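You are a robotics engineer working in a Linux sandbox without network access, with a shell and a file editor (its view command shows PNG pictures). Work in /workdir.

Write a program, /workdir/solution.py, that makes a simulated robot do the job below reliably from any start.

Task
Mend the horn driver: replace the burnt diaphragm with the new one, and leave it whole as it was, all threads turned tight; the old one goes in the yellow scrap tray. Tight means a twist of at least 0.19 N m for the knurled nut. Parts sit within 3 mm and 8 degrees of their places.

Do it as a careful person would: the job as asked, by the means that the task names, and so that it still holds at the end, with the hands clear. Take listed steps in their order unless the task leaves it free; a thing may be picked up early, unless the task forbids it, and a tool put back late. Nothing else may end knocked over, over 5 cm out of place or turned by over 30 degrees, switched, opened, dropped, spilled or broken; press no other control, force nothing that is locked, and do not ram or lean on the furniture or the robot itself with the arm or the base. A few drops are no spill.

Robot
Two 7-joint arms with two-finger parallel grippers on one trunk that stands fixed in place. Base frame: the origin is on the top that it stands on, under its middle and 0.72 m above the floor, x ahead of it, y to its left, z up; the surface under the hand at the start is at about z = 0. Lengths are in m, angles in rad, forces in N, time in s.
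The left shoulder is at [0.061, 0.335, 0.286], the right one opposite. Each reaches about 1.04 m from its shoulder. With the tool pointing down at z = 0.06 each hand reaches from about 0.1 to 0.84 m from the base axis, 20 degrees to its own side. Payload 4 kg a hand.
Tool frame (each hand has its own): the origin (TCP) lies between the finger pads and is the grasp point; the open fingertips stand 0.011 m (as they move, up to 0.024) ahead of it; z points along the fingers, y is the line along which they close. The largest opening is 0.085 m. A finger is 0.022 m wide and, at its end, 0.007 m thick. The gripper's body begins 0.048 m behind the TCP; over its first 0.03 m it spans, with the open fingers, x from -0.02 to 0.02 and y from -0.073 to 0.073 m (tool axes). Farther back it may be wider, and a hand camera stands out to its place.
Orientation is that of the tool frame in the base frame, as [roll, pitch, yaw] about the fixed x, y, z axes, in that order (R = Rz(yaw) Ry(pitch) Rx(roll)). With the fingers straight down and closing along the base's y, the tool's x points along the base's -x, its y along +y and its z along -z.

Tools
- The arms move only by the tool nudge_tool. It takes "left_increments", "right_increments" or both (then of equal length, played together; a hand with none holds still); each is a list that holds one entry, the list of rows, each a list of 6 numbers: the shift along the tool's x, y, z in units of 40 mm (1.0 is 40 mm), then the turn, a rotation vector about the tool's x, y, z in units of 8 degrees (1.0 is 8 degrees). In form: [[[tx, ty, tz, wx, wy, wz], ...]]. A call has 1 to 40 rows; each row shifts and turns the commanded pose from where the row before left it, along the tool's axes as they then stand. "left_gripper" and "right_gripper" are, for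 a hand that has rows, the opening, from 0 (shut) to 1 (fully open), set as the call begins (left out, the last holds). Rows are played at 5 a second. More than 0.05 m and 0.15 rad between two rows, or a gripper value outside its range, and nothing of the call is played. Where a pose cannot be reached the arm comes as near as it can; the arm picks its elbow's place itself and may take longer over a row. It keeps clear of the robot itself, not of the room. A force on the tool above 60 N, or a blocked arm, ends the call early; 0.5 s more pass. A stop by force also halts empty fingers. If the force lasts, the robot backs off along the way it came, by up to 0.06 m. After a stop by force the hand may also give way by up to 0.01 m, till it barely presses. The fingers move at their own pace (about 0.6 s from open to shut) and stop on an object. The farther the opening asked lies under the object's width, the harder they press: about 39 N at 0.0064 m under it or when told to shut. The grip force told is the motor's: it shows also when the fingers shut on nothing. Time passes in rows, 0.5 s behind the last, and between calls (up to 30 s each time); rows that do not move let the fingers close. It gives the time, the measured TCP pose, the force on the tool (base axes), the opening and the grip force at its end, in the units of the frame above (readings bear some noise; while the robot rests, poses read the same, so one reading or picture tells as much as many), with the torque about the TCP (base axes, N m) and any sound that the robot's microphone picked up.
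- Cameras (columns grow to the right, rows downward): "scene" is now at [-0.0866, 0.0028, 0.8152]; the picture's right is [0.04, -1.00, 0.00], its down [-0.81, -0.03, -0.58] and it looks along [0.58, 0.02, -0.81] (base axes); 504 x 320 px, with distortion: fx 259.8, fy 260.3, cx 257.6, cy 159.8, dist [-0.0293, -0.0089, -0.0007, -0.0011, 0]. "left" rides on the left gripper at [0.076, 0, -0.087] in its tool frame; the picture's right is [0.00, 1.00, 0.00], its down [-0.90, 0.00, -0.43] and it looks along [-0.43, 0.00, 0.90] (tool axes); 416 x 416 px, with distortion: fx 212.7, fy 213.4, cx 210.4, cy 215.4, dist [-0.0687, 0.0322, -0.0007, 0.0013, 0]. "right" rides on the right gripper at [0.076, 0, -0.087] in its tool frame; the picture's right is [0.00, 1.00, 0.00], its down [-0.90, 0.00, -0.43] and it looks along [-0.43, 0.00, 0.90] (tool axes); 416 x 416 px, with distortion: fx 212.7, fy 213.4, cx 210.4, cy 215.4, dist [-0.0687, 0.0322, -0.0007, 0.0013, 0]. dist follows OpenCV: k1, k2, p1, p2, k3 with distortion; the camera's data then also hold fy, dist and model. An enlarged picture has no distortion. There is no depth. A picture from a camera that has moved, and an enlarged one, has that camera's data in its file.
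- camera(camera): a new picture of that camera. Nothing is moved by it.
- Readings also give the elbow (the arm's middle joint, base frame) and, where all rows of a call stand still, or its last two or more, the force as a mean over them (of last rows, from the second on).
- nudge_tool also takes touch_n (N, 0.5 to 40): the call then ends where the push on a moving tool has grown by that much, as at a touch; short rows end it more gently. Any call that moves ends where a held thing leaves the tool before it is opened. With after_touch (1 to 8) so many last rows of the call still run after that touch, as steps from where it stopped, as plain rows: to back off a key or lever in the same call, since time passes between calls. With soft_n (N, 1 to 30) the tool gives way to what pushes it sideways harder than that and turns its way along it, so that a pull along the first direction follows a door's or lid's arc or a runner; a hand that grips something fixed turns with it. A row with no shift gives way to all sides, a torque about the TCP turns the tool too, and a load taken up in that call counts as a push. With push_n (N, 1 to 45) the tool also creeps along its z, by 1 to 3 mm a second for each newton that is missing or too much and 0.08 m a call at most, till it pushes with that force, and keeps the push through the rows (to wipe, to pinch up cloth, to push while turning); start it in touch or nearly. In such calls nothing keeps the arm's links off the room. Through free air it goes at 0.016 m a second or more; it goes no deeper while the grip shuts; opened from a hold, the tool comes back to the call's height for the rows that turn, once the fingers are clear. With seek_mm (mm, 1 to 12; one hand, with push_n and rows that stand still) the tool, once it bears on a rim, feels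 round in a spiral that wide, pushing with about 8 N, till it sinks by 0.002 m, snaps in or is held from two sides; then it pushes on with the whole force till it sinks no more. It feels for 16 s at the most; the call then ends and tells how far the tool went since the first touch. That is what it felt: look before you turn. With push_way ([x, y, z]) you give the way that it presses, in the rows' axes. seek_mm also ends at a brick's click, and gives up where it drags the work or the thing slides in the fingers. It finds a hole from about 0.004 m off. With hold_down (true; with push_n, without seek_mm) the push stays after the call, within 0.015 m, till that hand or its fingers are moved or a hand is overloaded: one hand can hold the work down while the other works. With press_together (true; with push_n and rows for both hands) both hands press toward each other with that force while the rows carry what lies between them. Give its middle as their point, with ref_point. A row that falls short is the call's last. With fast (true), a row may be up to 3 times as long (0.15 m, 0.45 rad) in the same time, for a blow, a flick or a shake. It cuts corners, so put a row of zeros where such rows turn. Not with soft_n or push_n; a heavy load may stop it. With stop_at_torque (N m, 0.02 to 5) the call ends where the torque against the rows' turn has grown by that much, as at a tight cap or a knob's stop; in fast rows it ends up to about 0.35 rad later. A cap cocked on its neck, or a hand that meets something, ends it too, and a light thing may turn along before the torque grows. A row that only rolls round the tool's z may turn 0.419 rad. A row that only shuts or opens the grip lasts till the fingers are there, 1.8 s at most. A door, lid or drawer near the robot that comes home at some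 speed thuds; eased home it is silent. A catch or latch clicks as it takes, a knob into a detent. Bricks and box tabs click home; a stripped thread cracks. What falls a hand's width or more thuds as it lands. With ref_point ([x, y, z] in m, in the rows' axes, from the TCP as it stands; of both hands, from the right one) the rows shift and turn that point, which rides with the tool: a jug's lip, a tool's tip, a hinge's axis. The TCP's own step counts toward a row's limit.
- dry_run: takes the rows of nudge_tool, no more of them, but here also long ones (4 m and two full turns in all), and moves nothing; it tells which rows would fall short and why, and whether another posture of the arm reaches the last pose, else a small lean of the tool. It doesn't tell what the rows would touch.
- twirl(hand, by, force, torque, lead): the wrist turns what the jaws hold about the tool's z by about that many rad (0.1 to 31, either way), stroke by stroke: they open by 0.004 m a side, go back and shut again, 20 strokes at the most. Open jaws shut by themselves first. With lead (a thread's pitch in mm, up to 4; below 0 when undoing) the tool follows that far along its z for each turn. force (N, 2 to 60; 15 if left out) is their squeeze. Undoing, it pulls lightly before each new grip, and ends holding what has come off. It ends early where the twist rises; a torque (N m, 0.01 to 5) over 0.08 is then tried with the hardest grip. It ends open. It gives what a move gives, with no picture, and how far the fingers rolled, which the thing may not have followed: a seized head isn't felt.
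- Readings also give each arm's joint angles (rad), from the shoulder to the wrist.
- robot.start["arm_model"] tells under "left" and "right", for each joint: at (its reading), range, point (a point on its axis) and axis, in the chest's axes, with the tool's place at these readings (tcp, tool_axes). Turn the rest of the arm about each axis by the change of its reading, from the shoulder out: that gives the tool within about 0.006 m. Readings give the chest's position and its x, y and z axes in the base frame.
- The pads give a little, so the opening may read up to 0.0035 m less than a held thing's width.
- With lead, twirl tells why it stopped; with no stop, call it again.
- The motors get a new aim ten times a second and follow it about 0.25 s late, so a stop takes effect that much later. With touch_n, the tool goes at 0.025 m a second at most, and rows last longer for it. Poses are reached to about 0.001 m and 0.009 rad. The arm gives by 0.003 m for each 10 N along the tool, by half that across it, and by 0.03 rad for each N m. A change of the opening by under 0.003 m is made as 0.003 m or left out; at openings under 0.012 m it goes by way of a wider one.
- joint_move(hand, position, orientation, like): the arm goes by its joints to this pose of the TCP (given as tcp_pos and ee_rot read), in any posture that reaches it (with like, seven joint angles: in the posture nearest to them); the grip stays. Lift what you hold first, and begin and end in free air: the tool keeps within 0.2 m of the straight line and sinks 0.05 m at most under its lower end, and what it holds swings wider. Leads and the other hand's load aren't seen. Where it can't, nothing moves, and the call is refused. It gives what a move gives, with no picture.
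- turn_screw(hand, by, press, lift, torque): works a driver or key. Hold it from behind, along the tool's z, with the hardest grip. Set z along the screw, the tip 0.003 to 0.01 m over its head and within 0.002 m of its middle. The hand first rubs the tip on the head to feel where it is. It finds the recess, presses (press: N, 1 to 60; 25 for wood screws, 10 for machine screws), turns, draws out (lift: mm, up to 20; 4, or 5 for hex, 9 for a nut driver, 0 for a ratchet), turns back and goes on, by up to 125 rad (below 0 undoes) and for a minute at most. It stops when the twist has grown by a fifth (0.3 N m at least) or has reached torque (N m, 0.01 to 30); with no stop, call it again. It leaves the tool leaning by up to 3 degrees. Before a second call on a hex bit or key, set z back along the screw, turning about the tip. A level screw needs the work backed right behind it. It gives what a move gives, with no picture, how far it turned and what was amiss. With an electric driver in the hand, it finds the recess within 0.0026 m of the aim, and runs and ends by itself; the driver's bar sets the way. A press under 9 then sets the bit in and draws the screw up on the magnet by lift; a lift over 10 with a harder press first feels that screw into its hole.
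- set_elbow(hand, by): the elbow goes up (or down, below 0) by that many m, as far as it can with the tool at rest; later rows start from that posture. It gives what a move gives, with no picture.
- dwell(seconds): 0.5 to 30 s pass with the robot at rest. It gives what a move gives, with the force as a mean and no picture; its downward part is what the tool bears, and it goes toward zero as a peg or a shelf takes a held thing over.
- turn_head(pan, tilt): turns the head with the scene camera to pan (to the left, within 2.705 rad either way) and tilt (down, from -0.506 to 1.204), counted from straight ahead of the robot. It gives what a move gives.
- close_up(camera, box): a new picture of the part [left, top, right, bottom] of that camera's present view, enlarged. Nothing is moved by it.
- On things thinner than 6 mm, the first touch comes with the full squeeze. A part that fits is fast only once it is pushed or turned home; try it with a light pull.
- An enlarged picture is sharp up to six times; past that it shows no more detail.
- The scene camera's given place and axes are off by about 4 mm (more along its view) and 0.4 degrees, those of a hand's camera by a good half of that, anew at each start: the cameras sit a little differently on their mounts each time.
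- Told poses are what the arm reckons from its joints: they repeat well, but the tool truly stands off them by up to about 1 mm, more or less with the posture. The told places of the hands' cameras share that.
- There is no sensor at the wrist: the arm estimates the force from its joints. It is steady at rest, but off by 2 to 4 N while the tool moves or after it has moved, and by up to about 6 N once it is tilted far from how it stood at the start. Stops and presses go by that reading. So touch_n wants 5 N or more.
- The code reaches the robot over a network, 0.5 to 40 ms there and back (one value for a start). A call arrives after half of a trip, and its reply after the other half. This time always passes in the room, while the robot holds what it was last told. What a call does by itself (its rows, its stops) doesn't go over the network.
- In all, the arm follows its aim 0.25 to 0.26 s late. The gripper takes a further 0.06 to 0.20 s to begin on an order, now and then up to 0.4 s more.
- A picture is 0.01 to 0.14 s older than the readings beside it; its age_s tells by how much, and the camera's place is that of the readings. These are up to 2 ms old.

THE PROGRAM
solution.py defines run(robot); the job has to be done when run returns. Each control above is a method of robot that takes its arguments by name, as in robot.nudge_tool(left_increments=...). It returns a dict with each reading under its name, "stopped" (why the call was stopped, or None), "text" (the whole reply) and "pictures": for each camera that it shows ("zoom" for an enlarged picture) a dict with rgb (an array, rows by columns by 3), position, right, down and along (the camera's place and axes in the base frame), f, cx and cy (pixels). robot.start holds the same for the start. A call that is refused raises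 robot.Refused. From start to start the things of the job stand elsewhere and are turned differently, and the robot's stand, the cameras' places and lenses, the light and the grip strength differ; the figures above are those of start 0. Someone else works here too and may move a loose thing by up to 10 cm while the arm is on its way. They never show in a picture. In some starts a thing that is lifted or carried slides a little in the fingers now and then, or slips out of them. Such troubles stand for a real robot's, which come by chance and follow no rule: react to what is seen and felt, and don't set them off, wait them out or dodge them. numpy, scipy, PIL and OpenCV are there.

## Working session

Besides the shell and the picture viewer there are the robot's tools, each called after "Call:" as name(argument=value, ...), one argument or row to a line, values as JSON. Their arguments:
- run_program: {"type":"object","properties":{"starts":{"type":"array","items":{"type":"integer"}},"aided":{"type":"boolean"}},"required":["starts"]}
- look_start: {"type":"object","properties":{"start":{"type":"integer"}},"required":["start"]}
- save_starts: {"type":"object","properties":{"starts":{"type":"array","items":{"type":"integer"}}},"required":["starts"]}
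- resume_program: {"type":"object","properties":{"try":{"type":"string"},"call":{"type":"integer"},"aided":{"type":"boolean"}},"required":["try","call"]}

Start 0 reads:
clock: 0.0
left_tcp_pos: [0.4437, 0.1203, 0.3345]
left_ee_rot: [3.141, 0.0, 3.142]
left_ft_force: [-0.2, -0.3, -0.1]
left_wrist_torque: [0.01, -0.01, 0.02]
left_finger_gap: 0.0851
left_finger_force: 0.0
left_joint angles: [0.14, 0.349, -0.522, 1.393, 0.173, 1.443, 2.485]
left_elbow: [0.2011, 0.3159, 0.6821]
right_tcp_pos: [0.4202, -0.1869, 0.3253]
right_ee_rot: [3.14, 0.002, 3.14]
right_ft_force: [-0.1, 0.0, 0.0]
right_wrist_torque: [-0.01, -0.04, 0.0]
right_finger_gap: 0.0851
right_finger_force: 0.1
right_joint angles: [-0.257, 0.283, -0.833, 1.567, 0.211, 1.384, 2.546]
right_elbow: [0.1672, -0.3661, 0.691]
chest position: [0.0001, -0.0002, 0.2859]
chest axes: [[1.0, -0.0004, 0.0], [0.0004, 1.0, 0.0], [0.0, 0.0, 1.0]]
head pan, tilt: [0.037, 0.949]
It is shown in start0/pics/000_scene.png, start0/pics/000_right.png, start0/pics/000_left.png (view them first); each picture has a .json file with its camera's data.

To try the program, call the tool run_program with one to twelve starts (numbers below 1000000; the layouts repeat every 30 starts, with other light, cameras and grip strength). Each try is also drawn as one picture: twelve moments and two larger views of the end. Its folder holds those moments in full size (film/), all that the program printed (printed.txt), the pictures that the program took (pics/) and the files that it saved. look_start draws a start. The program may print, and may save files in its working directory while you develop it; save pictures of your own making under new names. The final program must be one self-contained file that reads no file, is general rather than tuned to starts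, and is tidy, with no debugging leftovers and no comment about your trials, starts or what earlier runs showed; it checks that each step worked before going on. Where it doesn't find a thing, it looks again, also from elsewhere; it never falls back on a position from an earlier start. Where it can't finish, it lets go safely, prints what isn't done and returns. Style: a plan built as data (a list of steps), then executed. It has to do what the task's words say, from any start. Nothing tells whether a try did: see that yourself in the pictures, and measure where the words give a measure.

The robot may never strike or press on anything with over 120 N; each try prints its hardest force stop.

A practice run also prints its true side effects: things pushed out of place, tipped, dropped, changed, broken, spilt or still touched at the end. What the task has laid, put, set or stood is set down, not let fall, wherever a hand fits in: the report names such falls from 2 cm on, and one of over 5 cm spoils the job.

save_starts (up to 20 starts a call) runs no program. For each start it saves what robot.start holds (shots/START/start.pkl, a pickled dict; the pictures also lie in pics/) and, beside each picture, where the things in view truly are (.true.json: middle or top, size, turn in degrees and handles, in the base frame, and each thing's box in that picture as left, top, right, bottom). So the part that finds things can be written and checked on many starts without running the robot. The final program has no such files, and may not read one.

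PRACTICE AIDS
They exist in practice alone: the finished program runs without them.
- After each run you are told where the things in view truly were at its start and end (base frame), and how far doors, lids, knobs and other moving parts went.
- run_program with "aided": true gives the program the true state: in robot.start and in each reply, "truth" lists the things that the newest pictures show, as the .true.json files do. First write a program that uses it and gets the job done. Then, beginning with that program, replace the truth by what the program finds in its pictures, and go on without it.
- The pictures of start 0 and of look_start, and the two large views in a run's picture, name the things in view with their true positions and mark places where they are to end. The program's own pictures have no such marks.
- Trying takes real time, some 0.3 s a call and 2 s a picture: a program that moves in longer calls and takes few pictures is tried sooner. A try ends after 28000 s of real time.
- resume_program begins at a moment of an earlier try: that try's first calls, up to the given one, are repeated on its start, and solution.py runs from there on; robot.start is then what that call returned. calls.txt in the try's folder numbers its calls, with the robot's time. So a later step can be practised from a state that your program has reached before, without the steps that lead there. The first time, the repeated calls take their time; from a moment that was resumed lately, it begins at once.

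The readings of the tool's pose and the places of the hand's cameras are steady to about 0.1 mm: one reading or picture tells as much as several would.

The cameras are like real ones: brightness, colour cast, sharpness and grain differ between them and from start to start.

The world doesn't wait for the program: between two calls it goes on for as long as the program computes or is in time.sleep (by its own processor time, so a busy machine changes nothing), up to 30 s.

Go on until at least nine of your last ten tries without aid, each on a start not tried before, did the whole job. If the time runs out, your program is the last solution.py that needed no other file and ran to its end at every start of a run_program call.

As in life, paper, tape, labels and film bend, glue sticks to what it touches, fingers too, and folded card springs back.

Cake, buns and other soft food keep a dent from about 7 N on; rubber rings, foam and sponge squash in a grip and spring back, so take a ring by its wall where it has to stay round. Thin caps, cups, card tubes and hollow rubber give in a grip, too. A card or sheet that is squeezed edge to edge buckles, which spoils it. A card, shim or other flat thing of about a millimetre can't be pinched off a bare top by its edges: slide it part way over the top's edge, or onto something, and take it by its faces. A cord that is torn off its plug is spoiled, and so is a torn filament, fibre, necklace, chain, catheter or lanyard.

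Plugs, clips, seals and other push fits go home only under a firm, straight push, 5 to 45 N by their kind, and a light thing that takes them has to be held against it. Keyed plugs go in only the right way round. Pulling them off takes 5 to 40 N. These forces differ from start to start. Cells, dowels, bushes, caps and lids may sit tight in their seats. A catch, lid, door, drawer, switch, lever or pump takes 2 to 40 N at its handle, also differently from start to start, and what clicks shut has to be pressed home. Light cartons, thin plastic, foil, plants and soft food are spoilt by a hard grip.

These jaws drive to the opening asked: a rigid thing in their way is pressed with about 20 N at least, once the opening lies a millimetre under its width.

```bash
cd /workdir; ls -laR . | head -50; cat start0/pics/*.json; nproc; free -g; python3 --version
```

```text
.:
total 16
drwxr-xr-x  4 agent agent 4096 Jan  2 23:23 .
drwxr-xr-x 22 root  root  4096 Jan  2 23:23 ..
drwxr-xr-x  2 agent agent 4096 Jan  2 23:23 pics
drwxr-xr-x  3 agent agent 4096 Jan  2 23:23 start0

./pics:
total 8
drwxr-xr-x 2 agent agent 4096 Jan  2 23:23 .
drwxr-xr-x 4 agent agent 4096 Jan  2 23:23 ..

./start0:
total 12
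drwxr-xr-x 3 agent agent 4096 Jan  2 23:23 .
drwxr-xr-x 4 agent agent 4096 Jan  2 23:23 ..
drwxr-xr-x 2 agent agent 4096 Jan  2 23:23 pics

./start0/pics:
total 840
drwxr-xr-x 2 agent agent   4096 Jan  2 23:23 .
drwxr-xr-x 3 agent agent   4096 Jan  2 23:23 ..
-rw-r--r-- 1 agent agent    276 Jan  1  1970 000_left.json
-rw-r--r-- 1 agent agent 296343 Jan  1  1970 000_left.png
-rw-r--r-- 1 agent agent    275 Jan  1  1970 000_right.json
-rw-r--r-- 1 agent agent 274316 Jan  1  1970 000_right.png
-rw-r--r-- 1 agent agent    279 Jan  1  1970 000_scene.json
-rw-r--r-- 1 agent agent 265004 Jan  1  1970 000_scene.png
{"position": [0.3679, 0.1211, 0.4213], "right": [0.0007, 1.0, -0.0011], "down": [0.9031, -0.0002, 0.4295], "along": [0.4295, -0.0013, -0.9031], "f": 212.7, "cx": 210.4, "cy": 215.4, "fy": 213.4, "dist": [-0.0687, 0.0322, -0.0007, 0.0013, 0], "model": "radial", "age_s": 0.035}{"position": [0.3435, -0.1868, 0.4115], "right": [0.0012, 1.0, 0.0011], "down": [0.9024, -0.0016, 0.4309], "along": [0.4309, 0.0005, -0.9024], "f": 212.7, "cx": 210.4, "cy": 215.4, "fy": 213.4, "dist": [-0.0687, 0.0322, -0.0007, 0.0013, 0], "model": "radial", "age_s": 0.019}{"position": [-0.0866, 0.0028, 0.8152], "right": [0.0362, -0.9993, 0.0], "down": [-0.8124, -0.0294, -0.5824], "along": [0.582, 0.0211, -0.8129], "f": 259.8, "cx": 257.6, "cy": 159.8, "fy": 260.3, "dist": [-0.0293, -0.0089, -0.0007, -0.0011, 0], "model": "radial", "age_s": 0.037}2
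               total        used        free      shared  buff/cache   available
Mem:               3           0           3           0           0           3
Swap:              0           0           0
Python 3.13.15
```

View /workdir/start0/pics/000_scene.png

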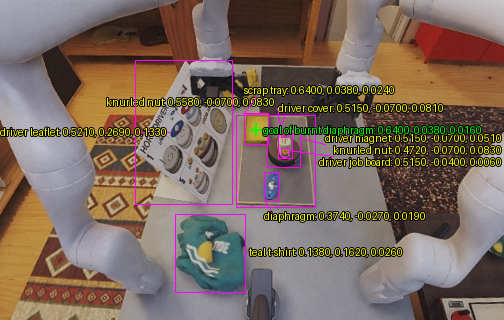

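View /workdir/start0/pics/000_right.png

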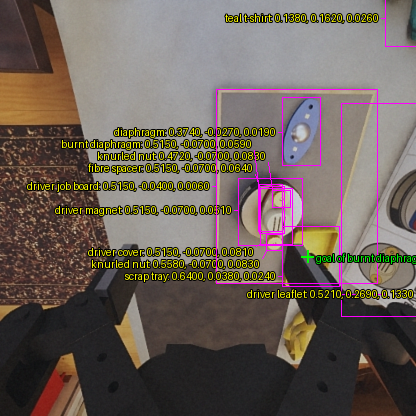

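View /workdir/start0/pics/000_left.png

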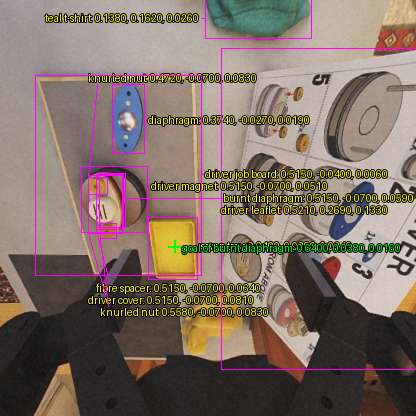

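Call:
save_starts(
  starts=[0,1,2,3,4,5,6,7,8,9,10,11,12,13,14,15,16,17,18,19],
)

```text
shots/0: start.pkl, pics/000_scene.true.json, pics/000_right.true.json, pics/000_left.true.json
shots/1: start.pkl, pics/000_scene.true.json, pics/000_right.true.json, pics/000_left.true.json
shots/2: start.pkl, pics/000_scene.true.json, pics/000_right.true.json, pics/000_left.true.json
shots/3: start.pkl, pics/000_scene.true.json, pics/000_right.true.json, pics/000_left.true.json
shots/4: start.pkl, pics/000_scene.true.json, pics/000_right.true.json, pics/000_left.true.json
shots/5: start.pkl, pics/000_scene.true.json, pics/000_right.true.json, pics/000_left.true.json
shots/6: start.pkl, pics/000_scene.true.json, pics/000_right.true.json, pics/000_left.true.json
shots/7: start.pkl, pics/000_scene.true.json, pics/000_right.true.json, pics/000_left.true.json
shots/8: start.pkl, pics/000_scene.true.json, pics/000_right.true.json, pics/000_left.true.json
shots/9: start.pkl, pics/000_scene.true.json, pics/000_right.true.json, pics/000_left.true.json
shots/10: start.pkl, pics/000_scene.true.json, pics/000_right.true.json, pics/000_left.true.json
shots/11: start.pkl, pics/000_scene.true.json, pics/000_right.true.json, pics/000_left.true.json
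shots/12: start.pkl, pics/000_scene.true.json, pics/000_right.true.json, pics/000_left.true.json
shots/13: start.pkl, pics/000_scene.true.json, pics/000_right.true.json, pics/000_left.true.json
shots/14: start.pkl, pics/000_scene.true.json, pics/000_right.true.json, pics/000_left.true.json
shots/15: start.pkl, pics/000_scene.true.json, pics/000_right.true.json, pics/000_left.true.json
shots/16: start.pkl, pics/000_scene.true.json, pics/000_right.true.json, pics/000_left.true.json
shots/17: start.pkl, pics/000_scene.true.json, pics/000_right.true.json, pics/000_left.true.json
shots/18: start.pkl, pics/000_scene.true.json, pics/000_right.true.json, pics/000_left.true.json
shots/19: start.pkl, pics/000_scene.true.json, pics/000_right.true.json, pics/000_left.true.json
```

Call:
save_starts(
  starts=[20,21,22,23,24,25,26,27,28,29],
)

```text
shots/20: start.pkl, pics/000_scene.true.json, pics/000_right.true.json, pics/000_left.true.json
shots/21: start.pkl, pics/000_scene.true.json, pics/000_right.true.json, pics/000_left.true.json
shots/22: start.pkl, pics/000_scene.true.json, pics/000_right.true.json, pics/000_left.true.json
shots/23: start.pkl, pics/000_scene.true.json, pics/000_right.true.json, pics/000_left.true.json
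shots/24: start.pkl, pics/000_scene.true.json, pics/000_right.true.json, pics/000_left.true.json
shots/25: start.pkl, pics/000_scene.true.json, pics/000_right.true.json, pics/000_left.true.json
shots/26: start.pkl, pics/000_scene.true.json, pics/000_right.true.json, pics/000_left.true.json
shots/27: start.pkl, pics/000_scene.true.json, pics/000_right.true.json, pics/000_left.true.json
shots/28: start.pkl, pics/000_scene.true.json, pics/000_right.true.json, pics/000_left.true.json
shots/29: start.pkl, pics/000_scene.true.json, pics/000_right.true.json, pics/000_left.true.json
```

```bash
cd /workdir; ls shots/0 shots/0/pics; cat shots/0/pics/000_left.true.json; echo; python3 -c "
import pickle
d=pickle.load(open('shots/0/start.pkl','rb'))
for k,v in d.items():
    if k=='pictures':
        for c,p in v.items():
            print(c,{a:(b.shape if a=='rgb' else b) for a,b in p.items()})
    else: print(k,':',v)
"
```

```text
shots/0:
pics
start.pkl

shots/0/pics:
000_left.json
000_left.png
000_left.true.json
000_right.json
000_right.png
000_right.true.json
000_scene.json
000_scene.png
000_scene.true.json
{"time_s": 0.0, "things": [{"name": "diaphragm", "centre": [0.374, -0.027, 0.019], "size": [0.112, 0.052, 0.015], "yaw": -13.0, "tilt": 0, "foot_top_z": [0.012, 0.027], "box": [112, 84, 144, 153]}, {"name": "fibre spacer", "centre": [0.515, -0.07, 0.064], "size": [0.112, 0.052, 0.008], "yaw": 0.0, "tilt": 0, "foot_top_z": [0.06, 0.068], "box": [96, 174, 123, 229]}, {"name": "driver cover", "centre": [0.515, -0.07, 0.081], "size": [0.112, 0.052, 0.027], "yaw": 0.0, "tilt": 0, "foot_top_z": [0.068, 0.095], "box": [88, 175, 122, 233]}, {"name": "knurled nut", "centre": [0.472, -0.07, 0.083], "size": [0.026, 0.026, 0.014], "yaw": 0.0, "tilt": 0, "foot_top_z": [0.076, 0.09], "box":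 [88, 177, 107, 194]}, {"name": "knurled nut", "centre": [0.558, -0.07, 0.083], "size": [0.026, 0.026, 0.014], "yaw": 0.0, "tilt": 0, "foot_top_z": [0.076, 0.09], "box": [100, 223, 116, 238]}, {"name": "burnt diaphragm", "centre": [0.515, -0.07, 0.059], "size": [0.112, 0.052, 0.015], "yaw": 0.0, "tilt": 0, "foot_top_z": [0.052, 0.067], "box": [99, 173, 125, 227]}, {"name": "yellow scrap tray", "top": [0.64, 0.038, 0.016], "size": [0.142, 0.088], "yaw": 0.0}, {"name": "driver leaflet", "centre": [0.521, 0.269, 0.133], "size": [0.42, 0.193, 0.265], "yaw": -7.0, "tilt": 0, "foot_top_z": [0.0, 0.265], "box": [221, 48, 430, 369]}, {"name": "driver magnet", "centre": [0.515, -0.07, 0.051], "size": [0.122, 0.122, 0.077], "yaw": 0.0, "tilt": 0, "foot_top_z": [0.012, 0.089], "box": [81, 166, 147, 232]}, {"name": "driver job board", "centre": [0.515, -0.04, 0.006], "size": [0.42, 0.27, 0.012], "yaw": 0.0, "tilt": 0, "foot_top_z": [0.0, 0.012], "box": [35, 75, 201, 275]}, {"name": "scrap tray", "centre": [0.64, 0.038, 0.024], "size": [0.15, 0.095, 0.024], "yaw": 0.0, "tilt": 0, "foot_top_z": [0.012, 0.036], "box": [148, 217, 197, 279]}, {"name": "teal t-shirt", "centre": [0.138, 0.162, 0.026], "corners": [[0.058, 0.049, 0.022], [0.187, 0.066, 0.011], [0.228, 0.271, 0.005], [0.088, 0.252, 0.012]], "top_z": 0.083, "own_corners": [[0.19, 0.268, 0.002], [0.095, 0.174, 0.002], [0.126, 0.171, 0.006], [0.227, 0.206, 0.001]], "lies_open": 0.22, "neck": [0.123, 0.096, 0.004], "box": [205, -2, 311, 38]}]}
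stopped : None
text : clock: 0.0
left_tcp_pos: [0.4437, 0.1203, 0.3345]
left_ee_rot: [3.141, 0.0, 3.142]
left_ft_force: [-0.2, -0.3, -0.1]
left_wrist_torque: [0.01, -0.01, 0.02]
left_finger_gap: 0.0851
left_finger_force: 0.0
left_joint angles: [0.14, 0.349, -0.522, 1.393, 0.173, 1.443, 2.485]
left_elbow: [0.2011, 0.3159, 0.6821]
right_tcp_pos: [0.4202, -0.1869, 0.3253]
right_ee_rot: [3.14, 0.002, 3.14]
right_ft_force: [-0.1, 0.0, 0.0]
right_wrist_torque: [-0.01, -0.04, 0.0]
right_finger_gap: 0.0851
right_finger_force: 0.1
right_joint angles: [-0.257, 0.283, -0.833, 1.567, 0.211, 1.384, 2.546]
right_elbow: [0.1672, -0.3661, 0.691]
chest position: [0.0001, -0.0002, 0.2859]
chest axes: [[1.0, -0.0004, 0.0], [0.0004, 1.0, 0.0], [0.0, 0.0, 1.0]]
head pan, tilt: [0.037, 0.949]
clock : 0.0
left_tcp_pos : [0.4437, 0.1203, 0.3345]
left_ee_rot : [3.141, 0.0, 3.142]
left_ft_force : [-0.2, -0.3, -0.1]
left_wrist_torque : [0.01, -0.01, 0.02]
left_finger_gap : 0.0851
left_finger_force : 0.0
left_joint angles : [0.14, 0.349, -0.522, 1.393, 0.173, 1.443, 2.485]
left_elbow : [0.2011, 0.3159, 0.6821]
right_tcp_pos : [0.4202, -0.1869, 0.3253]
right_ee_rot : [3.14, 0.002, 3.14]
right_ft_force : [-0.1, 0.0, 0.0]
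right_wrist_torque : [-0.01, -0.04, 0.0]
right_finger_gap : 0.0851
right_finger_force : 0.1
right_joint angles : [-0.257, 0.283, -0.833, 1.567, 0.211, 1.384, 2.546]
right_elbow : [0.1672, -0.3661, 0.691]
chest position : [0.0001, -0.0002, 0.2859]
chest axes : [[1.0, -0.0004, 0.0], [0.0004, 1.0, 0.0], [0.0, 0.0, 1.0]]
head pan, tilt : [0.037, 0.949]
scene {'position': array([-0.0866,  0.0028,  0.8152]), 'right': array([ 0.0362, -0.9993,  0.    ]), 'down': array([-0.8124, -0.0294, -0.5824]), 'along': array([ 0.582 ,  0.0211, -0.8129]), 'f': 259.8, 'cx': 257.6, 'cy': 159.8, 'fy': 260.3, 'dist': array([-0.0293, -0.0089, -0.0007, -0.0011,  0.    ]), 'model': 'radial', 'age_s': 0.037, 'rgb': (320, 504, 3)}
right {'position': array([ 0.3435, -0.1868,  0.4115]), 'right': array([0.0012, 1.    , 0.0011]), 'down': array([ 0.9024, -0.0016,  0.4309]), 'along': array([ 4.309e-01,  5.000e-04, -9.024e-01]), 'f': 212.7, 'cx': 210.4, 'cy': 215.4, 'fy': 213.4, 'dist': array([-0.0687,  0.0322, -0.0007,  0.0013,  0.    ]), 'model': 'radial', 'age_s': 0.019, 'rgb': (416, 416, 3)}
left {'position': array([0.3679, 0.1211, 0.4213]), 'right': array([ 7.0e-04,  1.0e+00, -1.1e-03]), 'down': array([ 9.031e-01, -2.000e-04,  4.295e-01]), 'along': array([ 0.4295, -0.0013, -0.9031]), 'f': 212.7, 'cx': 210.4, 'cy': 215.4, 'fy': 213.4, 'dist': array([-0.0687,  0.0322, -0.0007,  0.0013,  0.    ]), 'model': 'radial', 'age_s': 0.035, 'rgb': (416, 416, 3)}
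arm_model : {'left': {'at': [0.13945, 0.34959, -0.5215, 1.3926, 0.17244, 1.44426, 2.4857], 'range': [[-3.05433, 3.05433], [-2.19911, 2.19911], [-3.05433, 3.05433], [0.03491, 2.53073], [-3.05433, 3.05433], [-2.04204, 2.04204], [-3.05433, 3.05433]], 'point': [[0.06, 0.33, -0.1283], [0.0607, 0.3353, 0.0], [0.133, 0.3316, 0.1977], [0.2006, 0.3166, 0.3964], [0.3607, 0.1853, 0.3713], [0.4438, 0.121, 0.358], [0.4437, 0.1208, 0.1906]], 'axis': [[0.0, 0.0, -1.0], [0.139, 0.9903, 0.0], [0.3391, -0.0476, 0.9395], [0.5841, 0.7936, -0.1706], [0.7859, -0.6054, -0.1257], [0.6102, 0.7922, -0.0004], [0.0002, -0.0006, -1.0]], 'slides': [False, False, False, False, False, False, False], 'tcp': [0.4438, 0.1207, 0.0485], 'tool_axes': [[-1.0, 0.0004, -0.0002], [0.0004, 1.0, -0.0006], [0.0002, -0.0006, -1.0]]}, 'right': {'at': [-0.25744, 0.28309, -0.83287, 1.56678, 0.21171, 1.38317, 2.54609], 'range': [[-3.05433, 3.05433], [-2.19911, 2.19911], [-3.05433, 3.05433], [0.03491, 2.53073], [-3.05433, 3.05433], [-2.04204, 2.04204], [-3.05433, 3.05433]], 'point': [[0.06, -0.33, -0.1283], [0.0586, -0.3352, 0.0], [0.1138, -0.3563, 0.202], [0.1674, -0.366, 0.4054], [0.3338, -0.2459, 0.3683], [0.4199, -0.1874, 0.3488], [0.4201, -0.187, 0.1814]], 'axis': [[0.0, 0.0, 1.0], [0.2546, 0.967, 0.0], [-0.2701, 0.0711, -0.9602], [-0.5157, 0.8315, 0.2066], [-0.8142, -0.5507, 0.1841], [-0.5603, 0.8283, 0.0001], [-0.0019, -0.0014, 1.0]], 'slides': [False, False, False, False, False, False, False], 'tcp': [0.4204, -0.1868, 0.0393], 'tool_axes': [[-1.0, 0.0008, -0.0019], [0.0008, 1.0, 0.0014], [0.0019, 0.0014, -1.0]]}}
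```

```bash
cd /workdir; cat > tr.py <<'E'
import json,glob,pickle
for s in range(30):
    T={}
    for c in ['scene','left','right']:
        for t in json.load(open(f'shots/{s}/pics/000_{c}.true.json'))['things']:
            T[(t['name'],tuple(t.get('centre',t.get('top'))))]=t
    d=pickle.load(open(f'shots/{s}/start.pkl','rb'))
    print('==',s,d['left_tcp_pos'],d['right_tcp_pos'],d['head pan, tilt'],d['chest position'])
    for k,t in sorted(T.items()):
        print('   ',k,t.get('size'),t.get('yaw'),t.get('tilt'),t.get('foot_top_z'))
E
python3 tr.py | head -150
```

```text
== 0 [0.4437, 0.1203, 0.3345] [0.4202, -0.1869, 0.3253] [0.037, 0.949] [0.0001, -0.0002, 0.2859]
    ('burnt diaphragm', (0.515, -0.07, 0.059)) [0.112, 0.052, 0.015] 0.0 0 [0.052, 0.067]
    ('diaphragm', (0.374, -0.027, 0.019)) [0.112, 0.052, 0.015] -13.0 0 [0.012, 0.027]
    ('driver cover', (0.515, -0.07, 0.081)) [0.112, 0.052, 0.027] 0.0 0 [0.068, 0.095]
    ('driver job board', (0.515, -0.04, 0.006)) [0.42, 0.27, 0.012] 0.0 0 [0.0, 0.012]
    ('driver leaflet', (0.521, 0.269, 0.133)) [0.42, 0.193, 0.265] -7.0 0 [0.0, 0.265]
    ('driver magnet', (0.515, -0.07, 0.051)) [0.122, 0.122, 0.077] 0.0 0 [0.012, 0.089]
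    ('fibre spacer', (0.515, -0.07, 0.064)) [0.112, 0.052, 0.008] 0.0 0 [0.06, 0.068]
    ('knurled nut', (0.472, -0.07, 0.083)) [0.026, 0.026, 0.014] 0.0 0 [0.076, 0.09]
    ('knurled nut', (0.558, -0.07, 0.083)) [0.026, 0.026, 0.014] 0.0 0 [0.076, 0.09]
    ('scrap tray', (0.64, 0.038, 0.024)) [0.15, 0.095, 0.024] 0.0 0 [0.012, 0.036]
    ('teal t-shirt', (0.138, 0.162, 0.026)) None None None None
    ('yellow scrap tray', (0.64, 0.038, 0.016)) [0.142, 0.088] 0.0 None None
== 1 [0.3634, 0.0976, 0.3553] [0.4651, -0.2818, 0.2831] [-0.398, 0.892] [-0.0001, -0.0002, 0.2856]
    ('burnt diaphragm', (0.515, -0.07, 0.059)) [0.112, 0.052, 0.015] 0.0 0 [0.052, 0.067]
    ('diaphragm', (0.427, 0.106, 0.016)) [0.112, 0.052, 0.015] 176.0 20 [-0.001, 0.033]
    ('driver cover', (0.515, -0.07, 0.081)) [0.112, 0.052, 0.027] 0.0 0 [0.068, 0.095]
    ('driver job board', (0.515, -0.04, 0.006)) [0.42, 0.27, 0.012] 0.0 0 [0.0, 0.012]
    ('driver leaflet', (0.536, 0.269, 0.133)) [0.42, 0.193, 0.265] 2.0 0 [0.0, 0.265]
    ('driver magnet', (0.515, -0.07, 0.051)) [0.122, 0.122, 0.077] 0.0 0 [0.012, 0.089]
    ('fibre spacer', (0.515, -0.07, 0.064)) [0.112, 0.052, 0.008] 0.0 0 [0.06, 0.068]
    ('knurled nut', (0.472, -0.07, 0.083)) [0.026, 0.026, 0.014] 0.0 0 [0.076, 0.09]
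    ('knurled nut', (0.558, -0.07, 0.083)) [0.026, 0.026, 0.014] 0.0 0 [0.076, 0.09]
    ('scrap tray', (0.64, 0.038, 0.024)) [0.15, 0.095, 0.024] 0.0 0 [0.012, 0.036]
    ('teal t-shirt', (0.138, 0.162, 0.026)) None None None None
    ('yellow scrap tray', (0.64, 0.038, 0.016)) [0.142, 0.088] 0.0 None None
== 2 [0.434, 0.1523, 0.3496] [0.4822, -0.2518, 0.3059] [-0.152, 1.089] [-0.0001, -0.0001, 0.2857]
    ('burnt diaphragm', (0.515, -0.07, 0.059)) [0.112, 0.052, 0.015] 0.0 0 [0.052, 0.067]
    ('diaphragm', (0.391, 0.073, 0.019)) [0.112, 0.052, 0.015] 97.0 0 [0.012, 0.027]
    ('driver cover', (0.515, -0.07, 0.081)) [0.112, 0.052, 0.027] 0.0 0 [0.068, 0.095]
    ('driver job board', (0.515, -0.04, 0.006)) [0.42, 0.27, 0.012] 0.0 0 [0.0, 0.012]
    ('driver leaflet', (0.526, 0.271, 0.133)) [0.42, 0.193, 0.265] -6.0 0 [0.0, 0.265]
    ('driver magnet', (0.515, -0.07, 0.051)) [0.122, 0.122, 0.077] 0.0 0 [0.012, 0.089]
    ('fibre spacer', (0.515, -0.07, 0.064)) [0.112, 0.052, 0.008] 0.0 0 [0.06, 0.068]
    ('knurled nut', (0.472, -0.07, 0.083)) [0.026, 0.026, 0.014] 0.0 0 [0.076, 0.09]
    ('knurled nut', (0.558, -0.07, 0.083)) [0.026, 0.026, 0.014] 0.0 0 [0.076, 0.09]
    ('scrap tray', (0.64, 0.038, 0.024)) [0.15, 0.095, 0.024] 0.0 0 [0.012, 0.036]
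    ('teal t-shirt', (0.138, 0.162, 0.026)) None None None None
    ('yellow scrap tray', (0.64, 0.038, 0.016)) [0.142, 0.088] 0.0 None None
== 3 [0.3606, 0.1077, 0.3795] [0.4078, -0.2111, 0.3624] [0.037, 0.911] [0.0001, -0.0001, 0.2858]
    ('burnt diaphragm', (0.515, -0.07, 0.059)) [0.112, 0.052, 0.015] 0.0 0 [0.052, 0.067]
    ('diaphragm', (0.46, 0.069, 0.019)) [0.112, 0.052, 0.015] 64.0 0 [0.012, 0.027]
    ('driver cover', (0.515, -0.07, 0.081)) [0.112, 0.052, 0.027] 0.0 0 [0.068, 0.095]
    ('driver job board', (0.515, -0.04, 0.006)) [0.42, 0.27, 0.012] 0.0 0 [0.0, 0.012]
    ('driver leaflet', (0.505, 0.268, 0.133)) [0.42, 0.193, 0.265] -5.0 0 [0.0, 0.265]
    ('driver magnet', (0.515, -0.07, 0.051)) [0.122, 0.122, 0.077] 0.0 0 [0.012, 0.089]
    ('fibre spacer', (0.515, -0.07, 0.064)) [0.112, 0.052, 0.008] 0.0 0 [0.06, 0.068]
    ('knurled nut', (0.472, -0.07, 0.083)) [0.026, 0.026, 0.014] 0.0 0 [0.076, 0.09]
    ('knurled nut', (0.558, -0.07, 0.083)) [0.026, 0.026, 0.014] 0.0 0 [0.076, 0.09]
    ('teal t-shirt', (0.138, 0.162, 0.026)) None None None None
    ('yellow scrap tray', (0.64, 0.038, 0.016)) [0.142, 0.088] 0.0 None None
== 4 [0.4286, 0.166, 0.2932] [0.397, -0.2319, 0.2854] [0.105, 1.136] [-0.0001, -0.0001, 0.2857]
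    ('burnt diaphragm', (0.23, -0.015, 0.059)) [0.112, 0.052, 0.015] -90.0 0 [0.052, 0.067]
    ('diaphragm', (0.227, 0.13, 0.019)) [0.112, 0.052, 0.015] 45.0 0 [0.012, 0.027]
    ('driver cover', (0.23, -0.015, 0.081)) [0.112, 0.052, 0.027] -90.0 0 [0.068, 0.095]
    ('driver job board', (0.26, -0.015, 0.006)) [0.42, 0.27, 0.012] -90.0 0 [0.0, 0.012]
    ('driver leaflet', (0.586, -0.071, 0.133)) [0.42, 0.193, 0.265] -89.0 0 [0.0, 0.265]
    ('driver magnet', (0.23, -0.015, 0.051)) [0.122, 0.122, 0.077] -90.0 0 [0.012, 0.089]
    ('fibre spacer', (0.23, -0.015, 0.064)) [0.112, 0.052, 0.008] -90.0 0 [0.06, 0.068]
    ('knurled nut', (0.23, -0.058, 0.083)) [0.026, 0.026, 0.014] -90.0 0 [0.076, 0.09]
    ('knurled nut', (0.23, 0.028, 0.083)) [0.026, 0.026, 0.014] -90.0 0 [0.076, 0.09]
    ('scrap tray', (0.338, -0.14, 0.024)) [0.15, 0.095, 0.024] -90.0 0 [0.012, 0.036]
    ('teal t-shirt', (0.462, 0.362, 0.026)) None None None None
    ('yellow duster', (0.401, -0.411, 0.017)) None None None None
    ('yellow scrap tray', (0.338, -0.14, 0.016)) [0.142, 0.088] -90.0 None None
== 5 [0.4281, 0.1682, 0.3214] [0.4594, -0.2897, 0.3108] [0.384, 1.054] [0.0002, 0.0002, 0.2858]
    ('burnt diaphragm', (0.515, -0.07, 0.059)) [0.112, 0.052, 0.015] 0.0 0 [0.052, 0.067]
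    ('diaphragm', (0.401, -0.016, 0.019)) [0.112, 0.052, 0.015] 86.0 0 [0.012, 0.027]
    ('driver cover', (0.515, -0.07, 0.081)) [0.112, 0.052, 0.027] 0.0 0 [0.068, 0.095]
    ('driver job board', (0.515, -0.04, 0.006)) [0.42, 0.27, 0.012] 0.0 0 [0.0, 0.012]
    ('driver leaflet', (0.549, 0.268, 0.133)) [0.42, 0.193, 0.265] -6.0 0 [0.0, 0.265]
    ('driver magnet', (0.515, -0.07, 0.051)) [0.122, 0.122, 0.077] 0.0 0 [0.012, 0.089]
    ('fibre spacer', (0.515, -0.07, 0.064)) [0.112, 0.052, 0.008] 0.0 0 [0.06, 0.068]
    ('knurled nut', (0.472, -0.07, 0.083)) [0.026, 0.026, 0.014] 0.0 0 [0.076, 0.09]
    ('knurled nut', (0.558, -0.07, 0.083)) [0.026, 0.026, 0.014] 0.0 0 [0.076, 0.09]
    ('scrap tray', (0.64, 0.038, 0.024)) [0.15, 0.095, 0.024] 0.0 0 [0.012, 0.036]
    ('teal t-shirt', (0.138, 0.162, 0.026)) None None None None
    ('yellow scrap tray', (0.64, 0.038, 0.016)) [0.142, 0.088] 0.0 None None
== 6 [0.4295, 0.1642, 0.277] [0.4113, -0.2063, 0.3554] [-0.147, 0.923] [0.0001, -0.0001, 0.2856]
    ('burnt diaphragm', (0.515, -0.07, 0.059)) [0.112, 0.052, 0.015] 0.0 0 [0.052, 0.067]
    ('diaphragm', (0.398, -0.119, 0.019)) [0.112, 0.052, 0.015] 92.0 0 [0.012, 0.027]
    ('driver cover', (0.515, -0.07, 0.081)) [0.112, 0.052, 0.027] 0.0 0 [0.068, 0.095]
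    ('driver job board', (0.515, -0.04, 0.006)) [0.42, 0.27, 0.012] 0.0 0 [0.0, 0.012]
    ('driver leaflet', (0.545, 0.277, 0.133)) [0.42, 0.193, 0.265] 1.0 0 [0.0, 0.265]
    ('driver magnet', (0.515, -0.07, 0.051)) [0.122, 0.122, 0.077] 0.0 0 [0.012, 0.089]
    ('fibre spacer', (0.515, -0.07, 0.064)) [0.112, 0.052, 0.008] 0.0 0 [0.06, 0.068]
    ('knurled nut', (0.472, -0.07, 0.083)) [0.026, 0.026, 0.014] 0.0 0 [0.076, 0.09]
    ('knurled nut', (0.558, -0.07, 0.083)) [0.026, 0.026, 0.014] 0.0 0 [0.076, 0.09]
    ('scrap tray', (0.64, 0.038, 0.024)) [0.15, 0.095, 0.024] 0.0 0 [0.012, 0.036]
    ('teal t-shirt', (0.138, 0.163, 0.026)) None None None None
    ('yellow scrap tray', (0.64, 0.038, 0.016)) [0.142, 0.088] 0.0 None None
== 7 [0.4228, 0.1811, 0.3478] [0.4193, -0.1891, 0.3202] [0.119, 0.969] [0.0001, 0.0, 0.2859]
    ('burnt diaphragm', (0.515, -0.07, 0.059)) [0.112, 0.052, 0.015] 0.0 0 [0.052, 0.067]
    ('diaphragm', (0.344, 0.068, 0.019)) [0.112, 0.052, 0.015] 174.0 0 [0.012, 0.027]
    ('driver cover', (0.515, -0.07, 0.081)) [0.112, 0.052, 0.027] 0.0 0 [0.068, 0.095]
    ('driver job board', (0.515, -0.04, 0.006)) [0.42, 0.27, 0.012] 0.0 0 [0.0, 0.012]
    ('driver leaflet', (0.56, 0.264, 0.133)) [0.42, 0.193, 0.265] -1.0 0 [0.0, 0.265]
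    ('driver magnet', (0.515, -0.07, 0.051)) [0.122, 0.122, 0.077] 0.0 0 [0.012, 0.089]
    ('fibre spacer', (0.515, -0.07, 0.064)) [0.112, 0.052, 0.008] 0.0 0 [0.06, 0.068]
    ('knurled nut', (0.472, -0.07, 0.083)) [0.026, 0.026, 0.014] 0.0 0 [0.076, 0.09]
    ('knurled nut', (0.558, -0.07, 0.083)) [0.026, 0.026, 0.014] 0.0 0 [0.076, 0.09]
    ('scrap tray', (0.64, 0.038, 0.024)) [0.15, 0.095, 0.024] 0.0 0 [0.012, 0.036]
    ('teal t-shirt', (0.138, 0.162, 0.026)) None None None None
    ('yellow scrap tray', (0.64, 0.038, 0.016)) [0.142, 0.088] 0.0 None None
== 8 [0.4343, 0.1503, 0.3082] [0.3933, -0.2381, 0.3779] [-0.058, 0.92] [0.0001, -0.0001, 0.286]
    ('burnt diaphragm', (0.515, -0.07, 0.059)) [0.112, 0.052, 0.015] 0.0 0 [0.052, 0.067]
    ('diaphragm', (0.482, 0.056, 0.019)) [0.112, 0.052, 0.015] 156.0 0 [0.012, 0.027]
    ('driver cover', (0.515, -0.07, 0.081)) [0.112, 0.052, 0.027] 0.0 0 [0.068, 0.095]
    ('driver job board', (0.515, -0.04, 0.006)) [0.42, 0.27, 0.012] 0.0 0 [0.0, 0.012]
    ('driver leaflet', (0.518, 0.272, 0.133)) [0.42, 0.193, 0.265] 5.0 0 [0.0, 0.265]
    ('driver magnet', (0.515, -0.07, 0.051)) [0.122, 0.122, 0.077] 0.0 0 [0.012, 0.089]
    ('fibre spacer', (0.515, -0.07, 0.064)) [0.112, 0.052, 0.008] 0.0 0 [0.06, 0.068]
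    ('knurled nut', (0.472, -0.07, 0.083)) [0.026, 0.026, 0.014] 0.0 0 [0.076, 0.09]
    ('knurled nut', (0.558, -0.07, 0.083)) [0.026, 0.026, 0.014] 0.0 0 [0.076, 0.09]
    ('scrap tray', (0.64, 0.038, 0.024)) [0.15, 0.095, 0.024] 0.0 0 [0.012, 0.036]
    ('teal t-shirt', (0.138, 0.162, 0.026)) None None None None
    ('yellow scrap tray', (0.64, 0.038, 0.016)) [0.142, 0.088] 0.0 None None
== 9 [0.4385, 0.139, 0.3093] [0.4647, -0.2819, 0.2983] [-0.391, 1.14] [0.0001, -0.0001, 0.286]
    ('burnt diaphragm', (0.515, -0.07, 0.059)) [0.112, 0.052, 0.015] 0.0 0 [0.052, 0.067]
    ('diaphragm', (0.322, -0.053, 0.019)) [0.112, 0.052, 0.015] 16.0 0 [0.012, 0.027]
    ('driver cover', (0.515, -0.07, 0.081)) [0.112, 0.052, 0.027] 0.0 0 [0.068, 0.095]
    ('driver job board', (0.515, -0.04, 0.006)) [0.42, 0.27, 0.012] 0.0 0 [0.0, 0.012]
    ('driver leaflet', (0.542, 0.26, 0.133)) [0.42, 0.193, 0.265] -4.0 0 [0.0, 0.265]
    ('driver magnet', (0.515, -0.07, 0.051)) [0.122, 0.122, 0.077] 0.0 0 [0.012, 0.089]
    ('fibre spacer', (0.515, -0.07, 0.064)) [0.112, 0.052, 0.008] 0.0 0 [0.06, 0.068]
    ('knurled nut', (0.472, -0.07, 0.083)) [0.026, 0.026, 0.014] 0.0 0 [0.076, 0.09]
    ('knurled nut', (0.558, -0.07, 0.083)) [0.026, 0.026, 0.014] 0.0 0 [0.076, 0.09]
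    ('scrap tray', (0.64, 0.038, 0.024)) [0.15, 0.095, 0.024] 0.0 0 [0.012, 0.036]
    ('teal t-shirt', (0.138, 0.162, 0.026)) None None None None
    ('yellow scrap tray', (0.64, 0.038, 0.016)) [0.142, 0.088] 0.0 None None
== 10 [0.365, 0.0906, 0.3396] [0.4651, -0.2806, 0.3564] [-0.009, 0.97] [0.0001, 0.0001, 0.2859]
    ('burnt diaphragm', (0.515, -0.07, 0.059)) [0.112, 0.052, 0.015] 0.0 0 [0.052, 0.067]
    ('diaphragm', (0.326, -0.04, 0.019)) [0.112, 0.052, 0.015] -175.0 0 [0.012, 0.027]
    ('driver cover', (0.515, -0.07, 0.081)) [0.112, 0.052, 0.027] 0.0 0 [0.068, 0.095]
    ('driver job board', (0.515, -0.04, 0.006)) [0.42, 0.27, 0.012] 0.0 0 [0.0, 0.012]
    ('driver leaflet', (0.542, 0.273, 0.133)) [0.42, 0.193, 0.265] -4.0 0 [0.0, 0.265]
    ('driver magnet', (0.515, -0.07, 0.051)) [0.122, 0.122, 0.077] 0.0 0 [0.012, 0.089]
    ('fibre spacer', (0.515, -0.07, 0.064)) [0.112, 0.052, 0.008] 0.0 0 [0.06, 0.068]
    ('knurled nut', (0.472, -0.07, 0.083)) [0.026, 0.026, 0.014] 0.0 0 [0.076, 0.09]
    ('knurled nut', (0.558, -0.07, 0.083)) [0.026, 0.026, 0.014] 0.0 0 [0.076, 0.09]
    ('scrap tray', (0.64, 0.038, 0.024)) [0.15, 0.095, 0.024] 0.0 0 [0.012, 0.036]
    ('teal t-shirt', (0.138, 0.162, 0.026)) None None None None
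    ('yellow scrap tray', (0.64, 0.038, 0.016)) [0.142, 0.088] 0.0 None None
== 11 [0.4388, 0.1374, 0.3009] [0.4183, -0.1913, 0.3616] [0.429, 1.201] [-0.0002, -0.0001, 0.2858]
    ('burnt diaphragm', (0.23, -0.015, 0.059)) [0.112, 0.052, 0.015] -90.0 0 [0.052, 0.067]
    ('diaphragm', (0.224, 0.16, 0.019)) [0.112, 0.052, 0.015] 6.0 0 [0.012, 0.027]
    ('driver cover', (0.23, -0.015, 0.081)) [0.112, 0.052, 0.027] -90.0 0 [0.068, 0.095]
    ('driver job board', (0.26, -0.015, 0.006)) [0.42, 0.27, 0.012] -90.0 0 [0.0, 0.012]
    ('driver leaflet', (0.568, -0.008, 0.133)) [0.42, 0.193, 0.265] -96.0 0 [0.0, 0.265]
    ('driver magnet', (0.23, -0.015, 0.051)) [0.122, 0.122, 0.077] -90.0 0 [0.012, 0.089]Traceback (most recent call last):
  File "/workdir/tr.py", line 10, in <module>
    print('   ',k,t.get('size'),t.get('yaw'),t.get('tilt'),t.get('foot_top_z'))
    ~~~~~^^^^^^^^^^^^^^^^^^^^^^^^^^^^^^^^^^^^^^^^^^^^^^^^^^^^^^^^^^^^^^^^^^^^^^
BrokenPipeError: [Errno 32] Broken pipe
```

```bash
cd /workdir; cat > mont.py <<'E'
import pickle,numpy as np
from PIL import Image
for k in range(3):
    ims=[pickle.load(open(f'shots/{s}/start.pkl','rb'))['pictures']['scene']['rgb'] for s in range(k*12,min(30,k*12+12))]
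    while len(ims)%3: ims.append(ims[0]*0)
    Image.fromarray(np.vstack([np.hstack(ims[i:i+3]) for i in range(0,len(ims),3)])).save(f'pics/m{k}.png')
E
python3 mont.py
```

```text
(no output)
```

View /workdir/pics/m0.png

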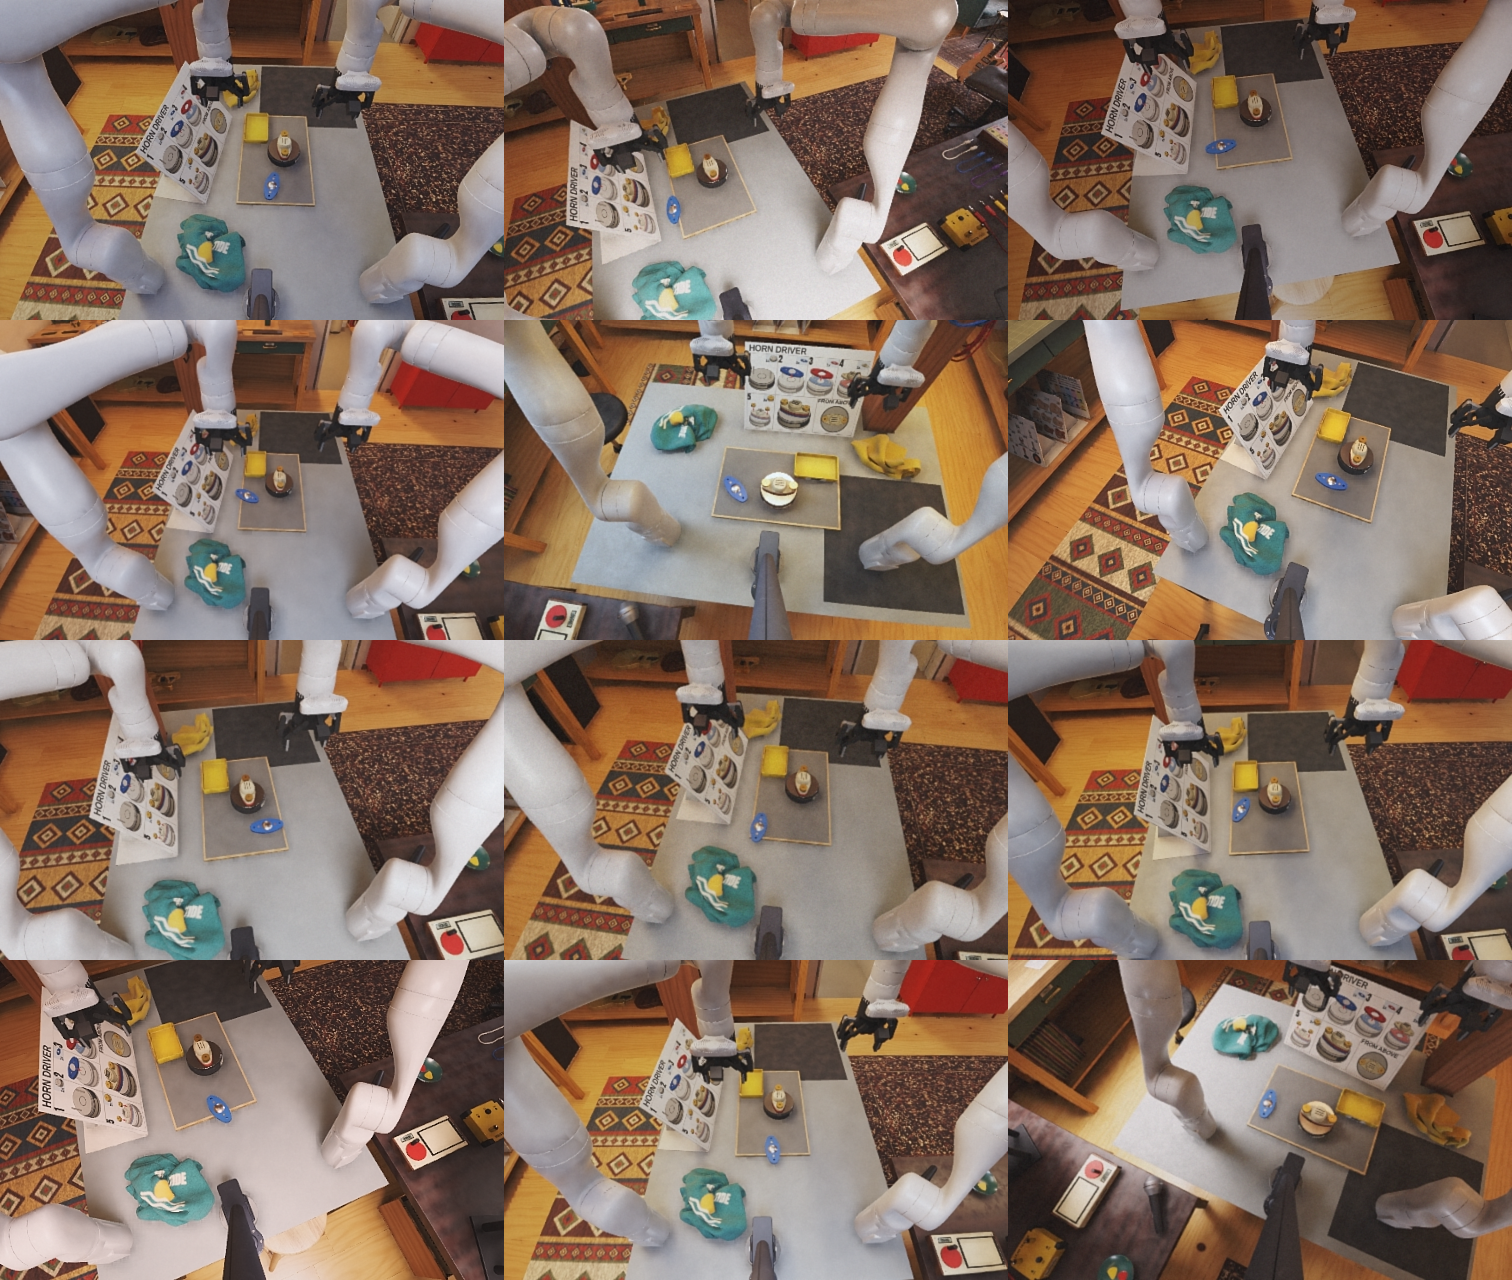

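```bash
cd /workdir; cat > tr.py <<'E'
import json,glob,pickle
for s in range(30):
    T={}
    for c in ['scene','left','right']:
        for t in json.load(open(f'shots/{s}/pics/000_{c}.true.json'))['things']:
            T[t['name']]=t
    f=lambda n:(T[n]['centre'],T[n]['yaw'],T[n]['tilt']) if n in T else None
    print(s,'mag',f('driver magnet'),'dia',f('diaphragm'),'leaf',f('driver leaflet'),[n for n in T if n not in ('burnt diaphragm','diaphragm','driver cover','driver job board','driver leaflet','driver magnet','fibre spacer','knurled nut','scrap tray','yellow scrap tray','teal t-shirt')])
E
python3 tr.py
cat > solution.py <<'E'
import numpy as np
from PIL import Image
def run(robot):
    r=robot.turn_head(pan=0.0,tilt=0.95)
    print(r['text'])
    r=robot.camera(camera='scene')
    p=r['pictures']['scene']
    def proj(P):
        d=np.array(P)-p['position']
        return p['cx']+p['f']*d@p['right']/(d@p['along']),p['cy']+p['f']*d@p['down']/(d@p['along'])
    for P,w in [((0.586,-0.071,0.133),70),((0.586,0.03,0.133),42),((0.586,-0.17,0.133),42),((0.23,-0.015,0.06),30),((0.227,0.13,0.02),30)]:
        u,v=proj(P)
        r=robot.close_up(camera='scene',box=[int(u-w),int(v-w*0.8),int(u+w),int(v+w*0.8)])
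        print(r['text']); print({k:(v if k!='rgb' else v.shape) for k,v in r['pictures']['zoom'].items()})
E
```

```text
0 mag ([0.515, -0.07, 0.051], 0.0, 0) dia ([0.374, -0.027, 0.019], -13.0, 0) leaf ([0.521, 0.269, 0.133], -7.0, 0) []
1 mag ([0.515, -0.07, 0.051], 0.0, 0) dia ([0.427, 0.106, 0.016], 176.0, 20) leaf ([0.536, 0.269, 0.133], 2.0, 0) []
2 mag ([0.515, -0.07, 0.051], 0.0, 0) dia ([0.391, 0.073, 0.019], 97.0, 0) leaf ([0.526, 0.271, 0.133], -6.0, 0) []
3 mag ([0.515, -0.07, 0.051], 0.0, 0) dia ([0.46, 0.069, 0.019], 64.0, 0) leaf ([0.505, 0.268, 0.133], -5.0, 0) []
4 mag ([0.23, -0.015, 0.051], -90.0, 0) dia ([0.227, 0.13, 0.019], 45.0, 0) leaf ([0.586, -0.071, 0.133], -89.0, 0) ['yellow duster']
5 mag ([0.515, -0.07, 0.051], 0.0, 0) dia ([0.401, -0.016, 0.019], 86.0, 0) leaf ([0.549, 0.268, 0.133], -6.0, 0) []
6 mag ([0.515, -0.07, 0.051], 0.0, 0) dia ([0.398, -0.119, 0.019], 92.0, 0) leaf ([0.545, 0.277, 0.133], 1.0, 0) []
7 mag ([0.515, -0.07, 0.051], 0.0, 0) dia ([0.344, 0.068, 0.019], 174.0, 0) leaf ([0.56, 0.264, 0.133], -1.0, 0) []
8 mag ([0.515, -0.07, 0.051], 0.0, 0) dia ([0.482, 0.056, 0.019], 156.0, 0) leaf ([0.518, 0.272, 0.133], 5.0, 0) []
9 mag ([0.515, -0.07, 0.051], 0.0, 0) dia ([0.322, -0.053, 0.019], 16.0, 0) leaf ([0.542, 0.26, 0.133], -4.0, 0) []
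10 mag ([0.515, -0.07, 0.051], 0.0, 0) dia ([0.326, -0.04, 0.019], -175.0, 0) leaf ([0.542, 0.273, 0.133], -4.0, 0) []
11 mag ([0.23, -0.015, 0.051], -90.0, 0) dia ([0.224, 0.16, 0.019], 6.0, 0) leaf ([0.568, -0.008, 0.133], -96.0, 0) ['yellow duster']
12 mag ([0.515, -0.07, 0.051], 0.0, 0) dia ([0.355, -0.005, 0.019], 49.0, 0) leaf ([0.505, 0.26, 0.133], 1.0, 0) []
13 mag ([0.23, -0.015, 0.051], -90.0, 0) dia ([0.265, 0.168, 0.019], -122.0, 0) leaf ([0.557, -0.051, 0.133], -93.0, 0) ['yellow duster']
14 mag ([0.515, -0.07, 0.051], 0.0, 0) dia ([0.474, 0.102, 0.017], 15.0, 21) leaf ([0.539, 0.281, 0.133], 1.0, 0) []
15 mag ([0.23, -0.015, 0.051], -90.0, 0) dia ([0.241, 0.159, 0.019], 136.0, 0) leaf ([0.579, -0.027, 0.133], -94.0, 0) ['yellow duster']
16 mag ([0.515, -0.07, 0.051], 0.0, 0) dia ([0.487, 0.073, 0.019], -36.0, 0) leaf ([0.511, 0.283, 0.133], 3.0, 0) []
17 mag ([0.515, -0.07, 0.051], 0.0, 0) dia ([0.361, -0.087, 0.019], 120.0, 0) leaf ([0.517, 0.266, 0.133], -4.0, 0) []
18 mag ([0.515, -0.07, 0.051], 0.0, 0) dia ([0.356, 0.087, 0.019], -62.0, 0) leaf ([0.542, 0.268, 0.133], 0.0, 0) []
19 mag ([0.515, -0.07, 0.051], 0.0, 0) dia ([0.401, 0.013, 0.019], 76.0, 0) leaf ([0.537, 0.263, 0.133], 6.0, 0) []
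20 mag ([0.515, -0.07, 0.051], 0.0, 0) dia ([0.358, 0.013, 0.019], 69.0, 0) leaf ([0.531, 0.262, 0.133], 3.0, 0) []
21 mag ([0.515, -0.07, 0.051], 0.0, 0) dia ([0.464, 0.091, 0.019], 94.0, 0) leaf ([0.535, 0.289, 0.133], 0.0, 0) []
22 mag ([0.515, -0.07, 0.051], 0.0, 0) dia ([0.402, 0.069, 0.019], 176.0, 0) leaf ([0.554, 0.279, 0.133], 2.0, 0) []
23 mag ([0.515, -0.07, 0.051], 0.0, 0) dia ([0.373, -0.079, 0.019], -83.0, 0) leaf ([0.562, 0.29, 0.133], 0.0, 0) []
24 mag ([0.23, -0.015, 0.051], -90.0, 0) dia ([0.414, 0.126, 0.016], 169.0, 9) leaf ([0.591, -0.011, 0.133], -90.0, 0) ['yellow duster']
25 mag ([0.23, -0.015, 0.051], -90.0, 0) dia ([0.422, 0.095, 0.013], -84.0, 13) leaf ([0.582, -0.028, 0.133], -90.0, 0) ['yellow duster']
26 mag ([0.515, -0.07, 0.051], 0.0, 0) dia ([0.362, -0.056, 0.019], 71.0, 0) leaf ([0.543, 0.281, 0.133], 0.0, 0) []
27 mag ([0.515, -0.07, 0.051], 0.0, 0) dia ([0.339, 0.082, 0.019], 165.0, 0) leaf ([0.538, 0.268, 0.133], 5.0, 0) []
28 mag ([0.515, -0.07, 0.051], 0.0, 0) dia ([0.487, 0.065, 0.019], -81.0, 0) leaf ([0.506, 0.256, 0.133], 0.0, 0) []
29 mag ([0.23, -0.015, 0.051], -90.0, 0) dia ([0.248, 0.152, 0.019], -109.0, 0) leaf ([0.571, -0.031, 0.133], -94.0, 0) ['yellow duster']
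```

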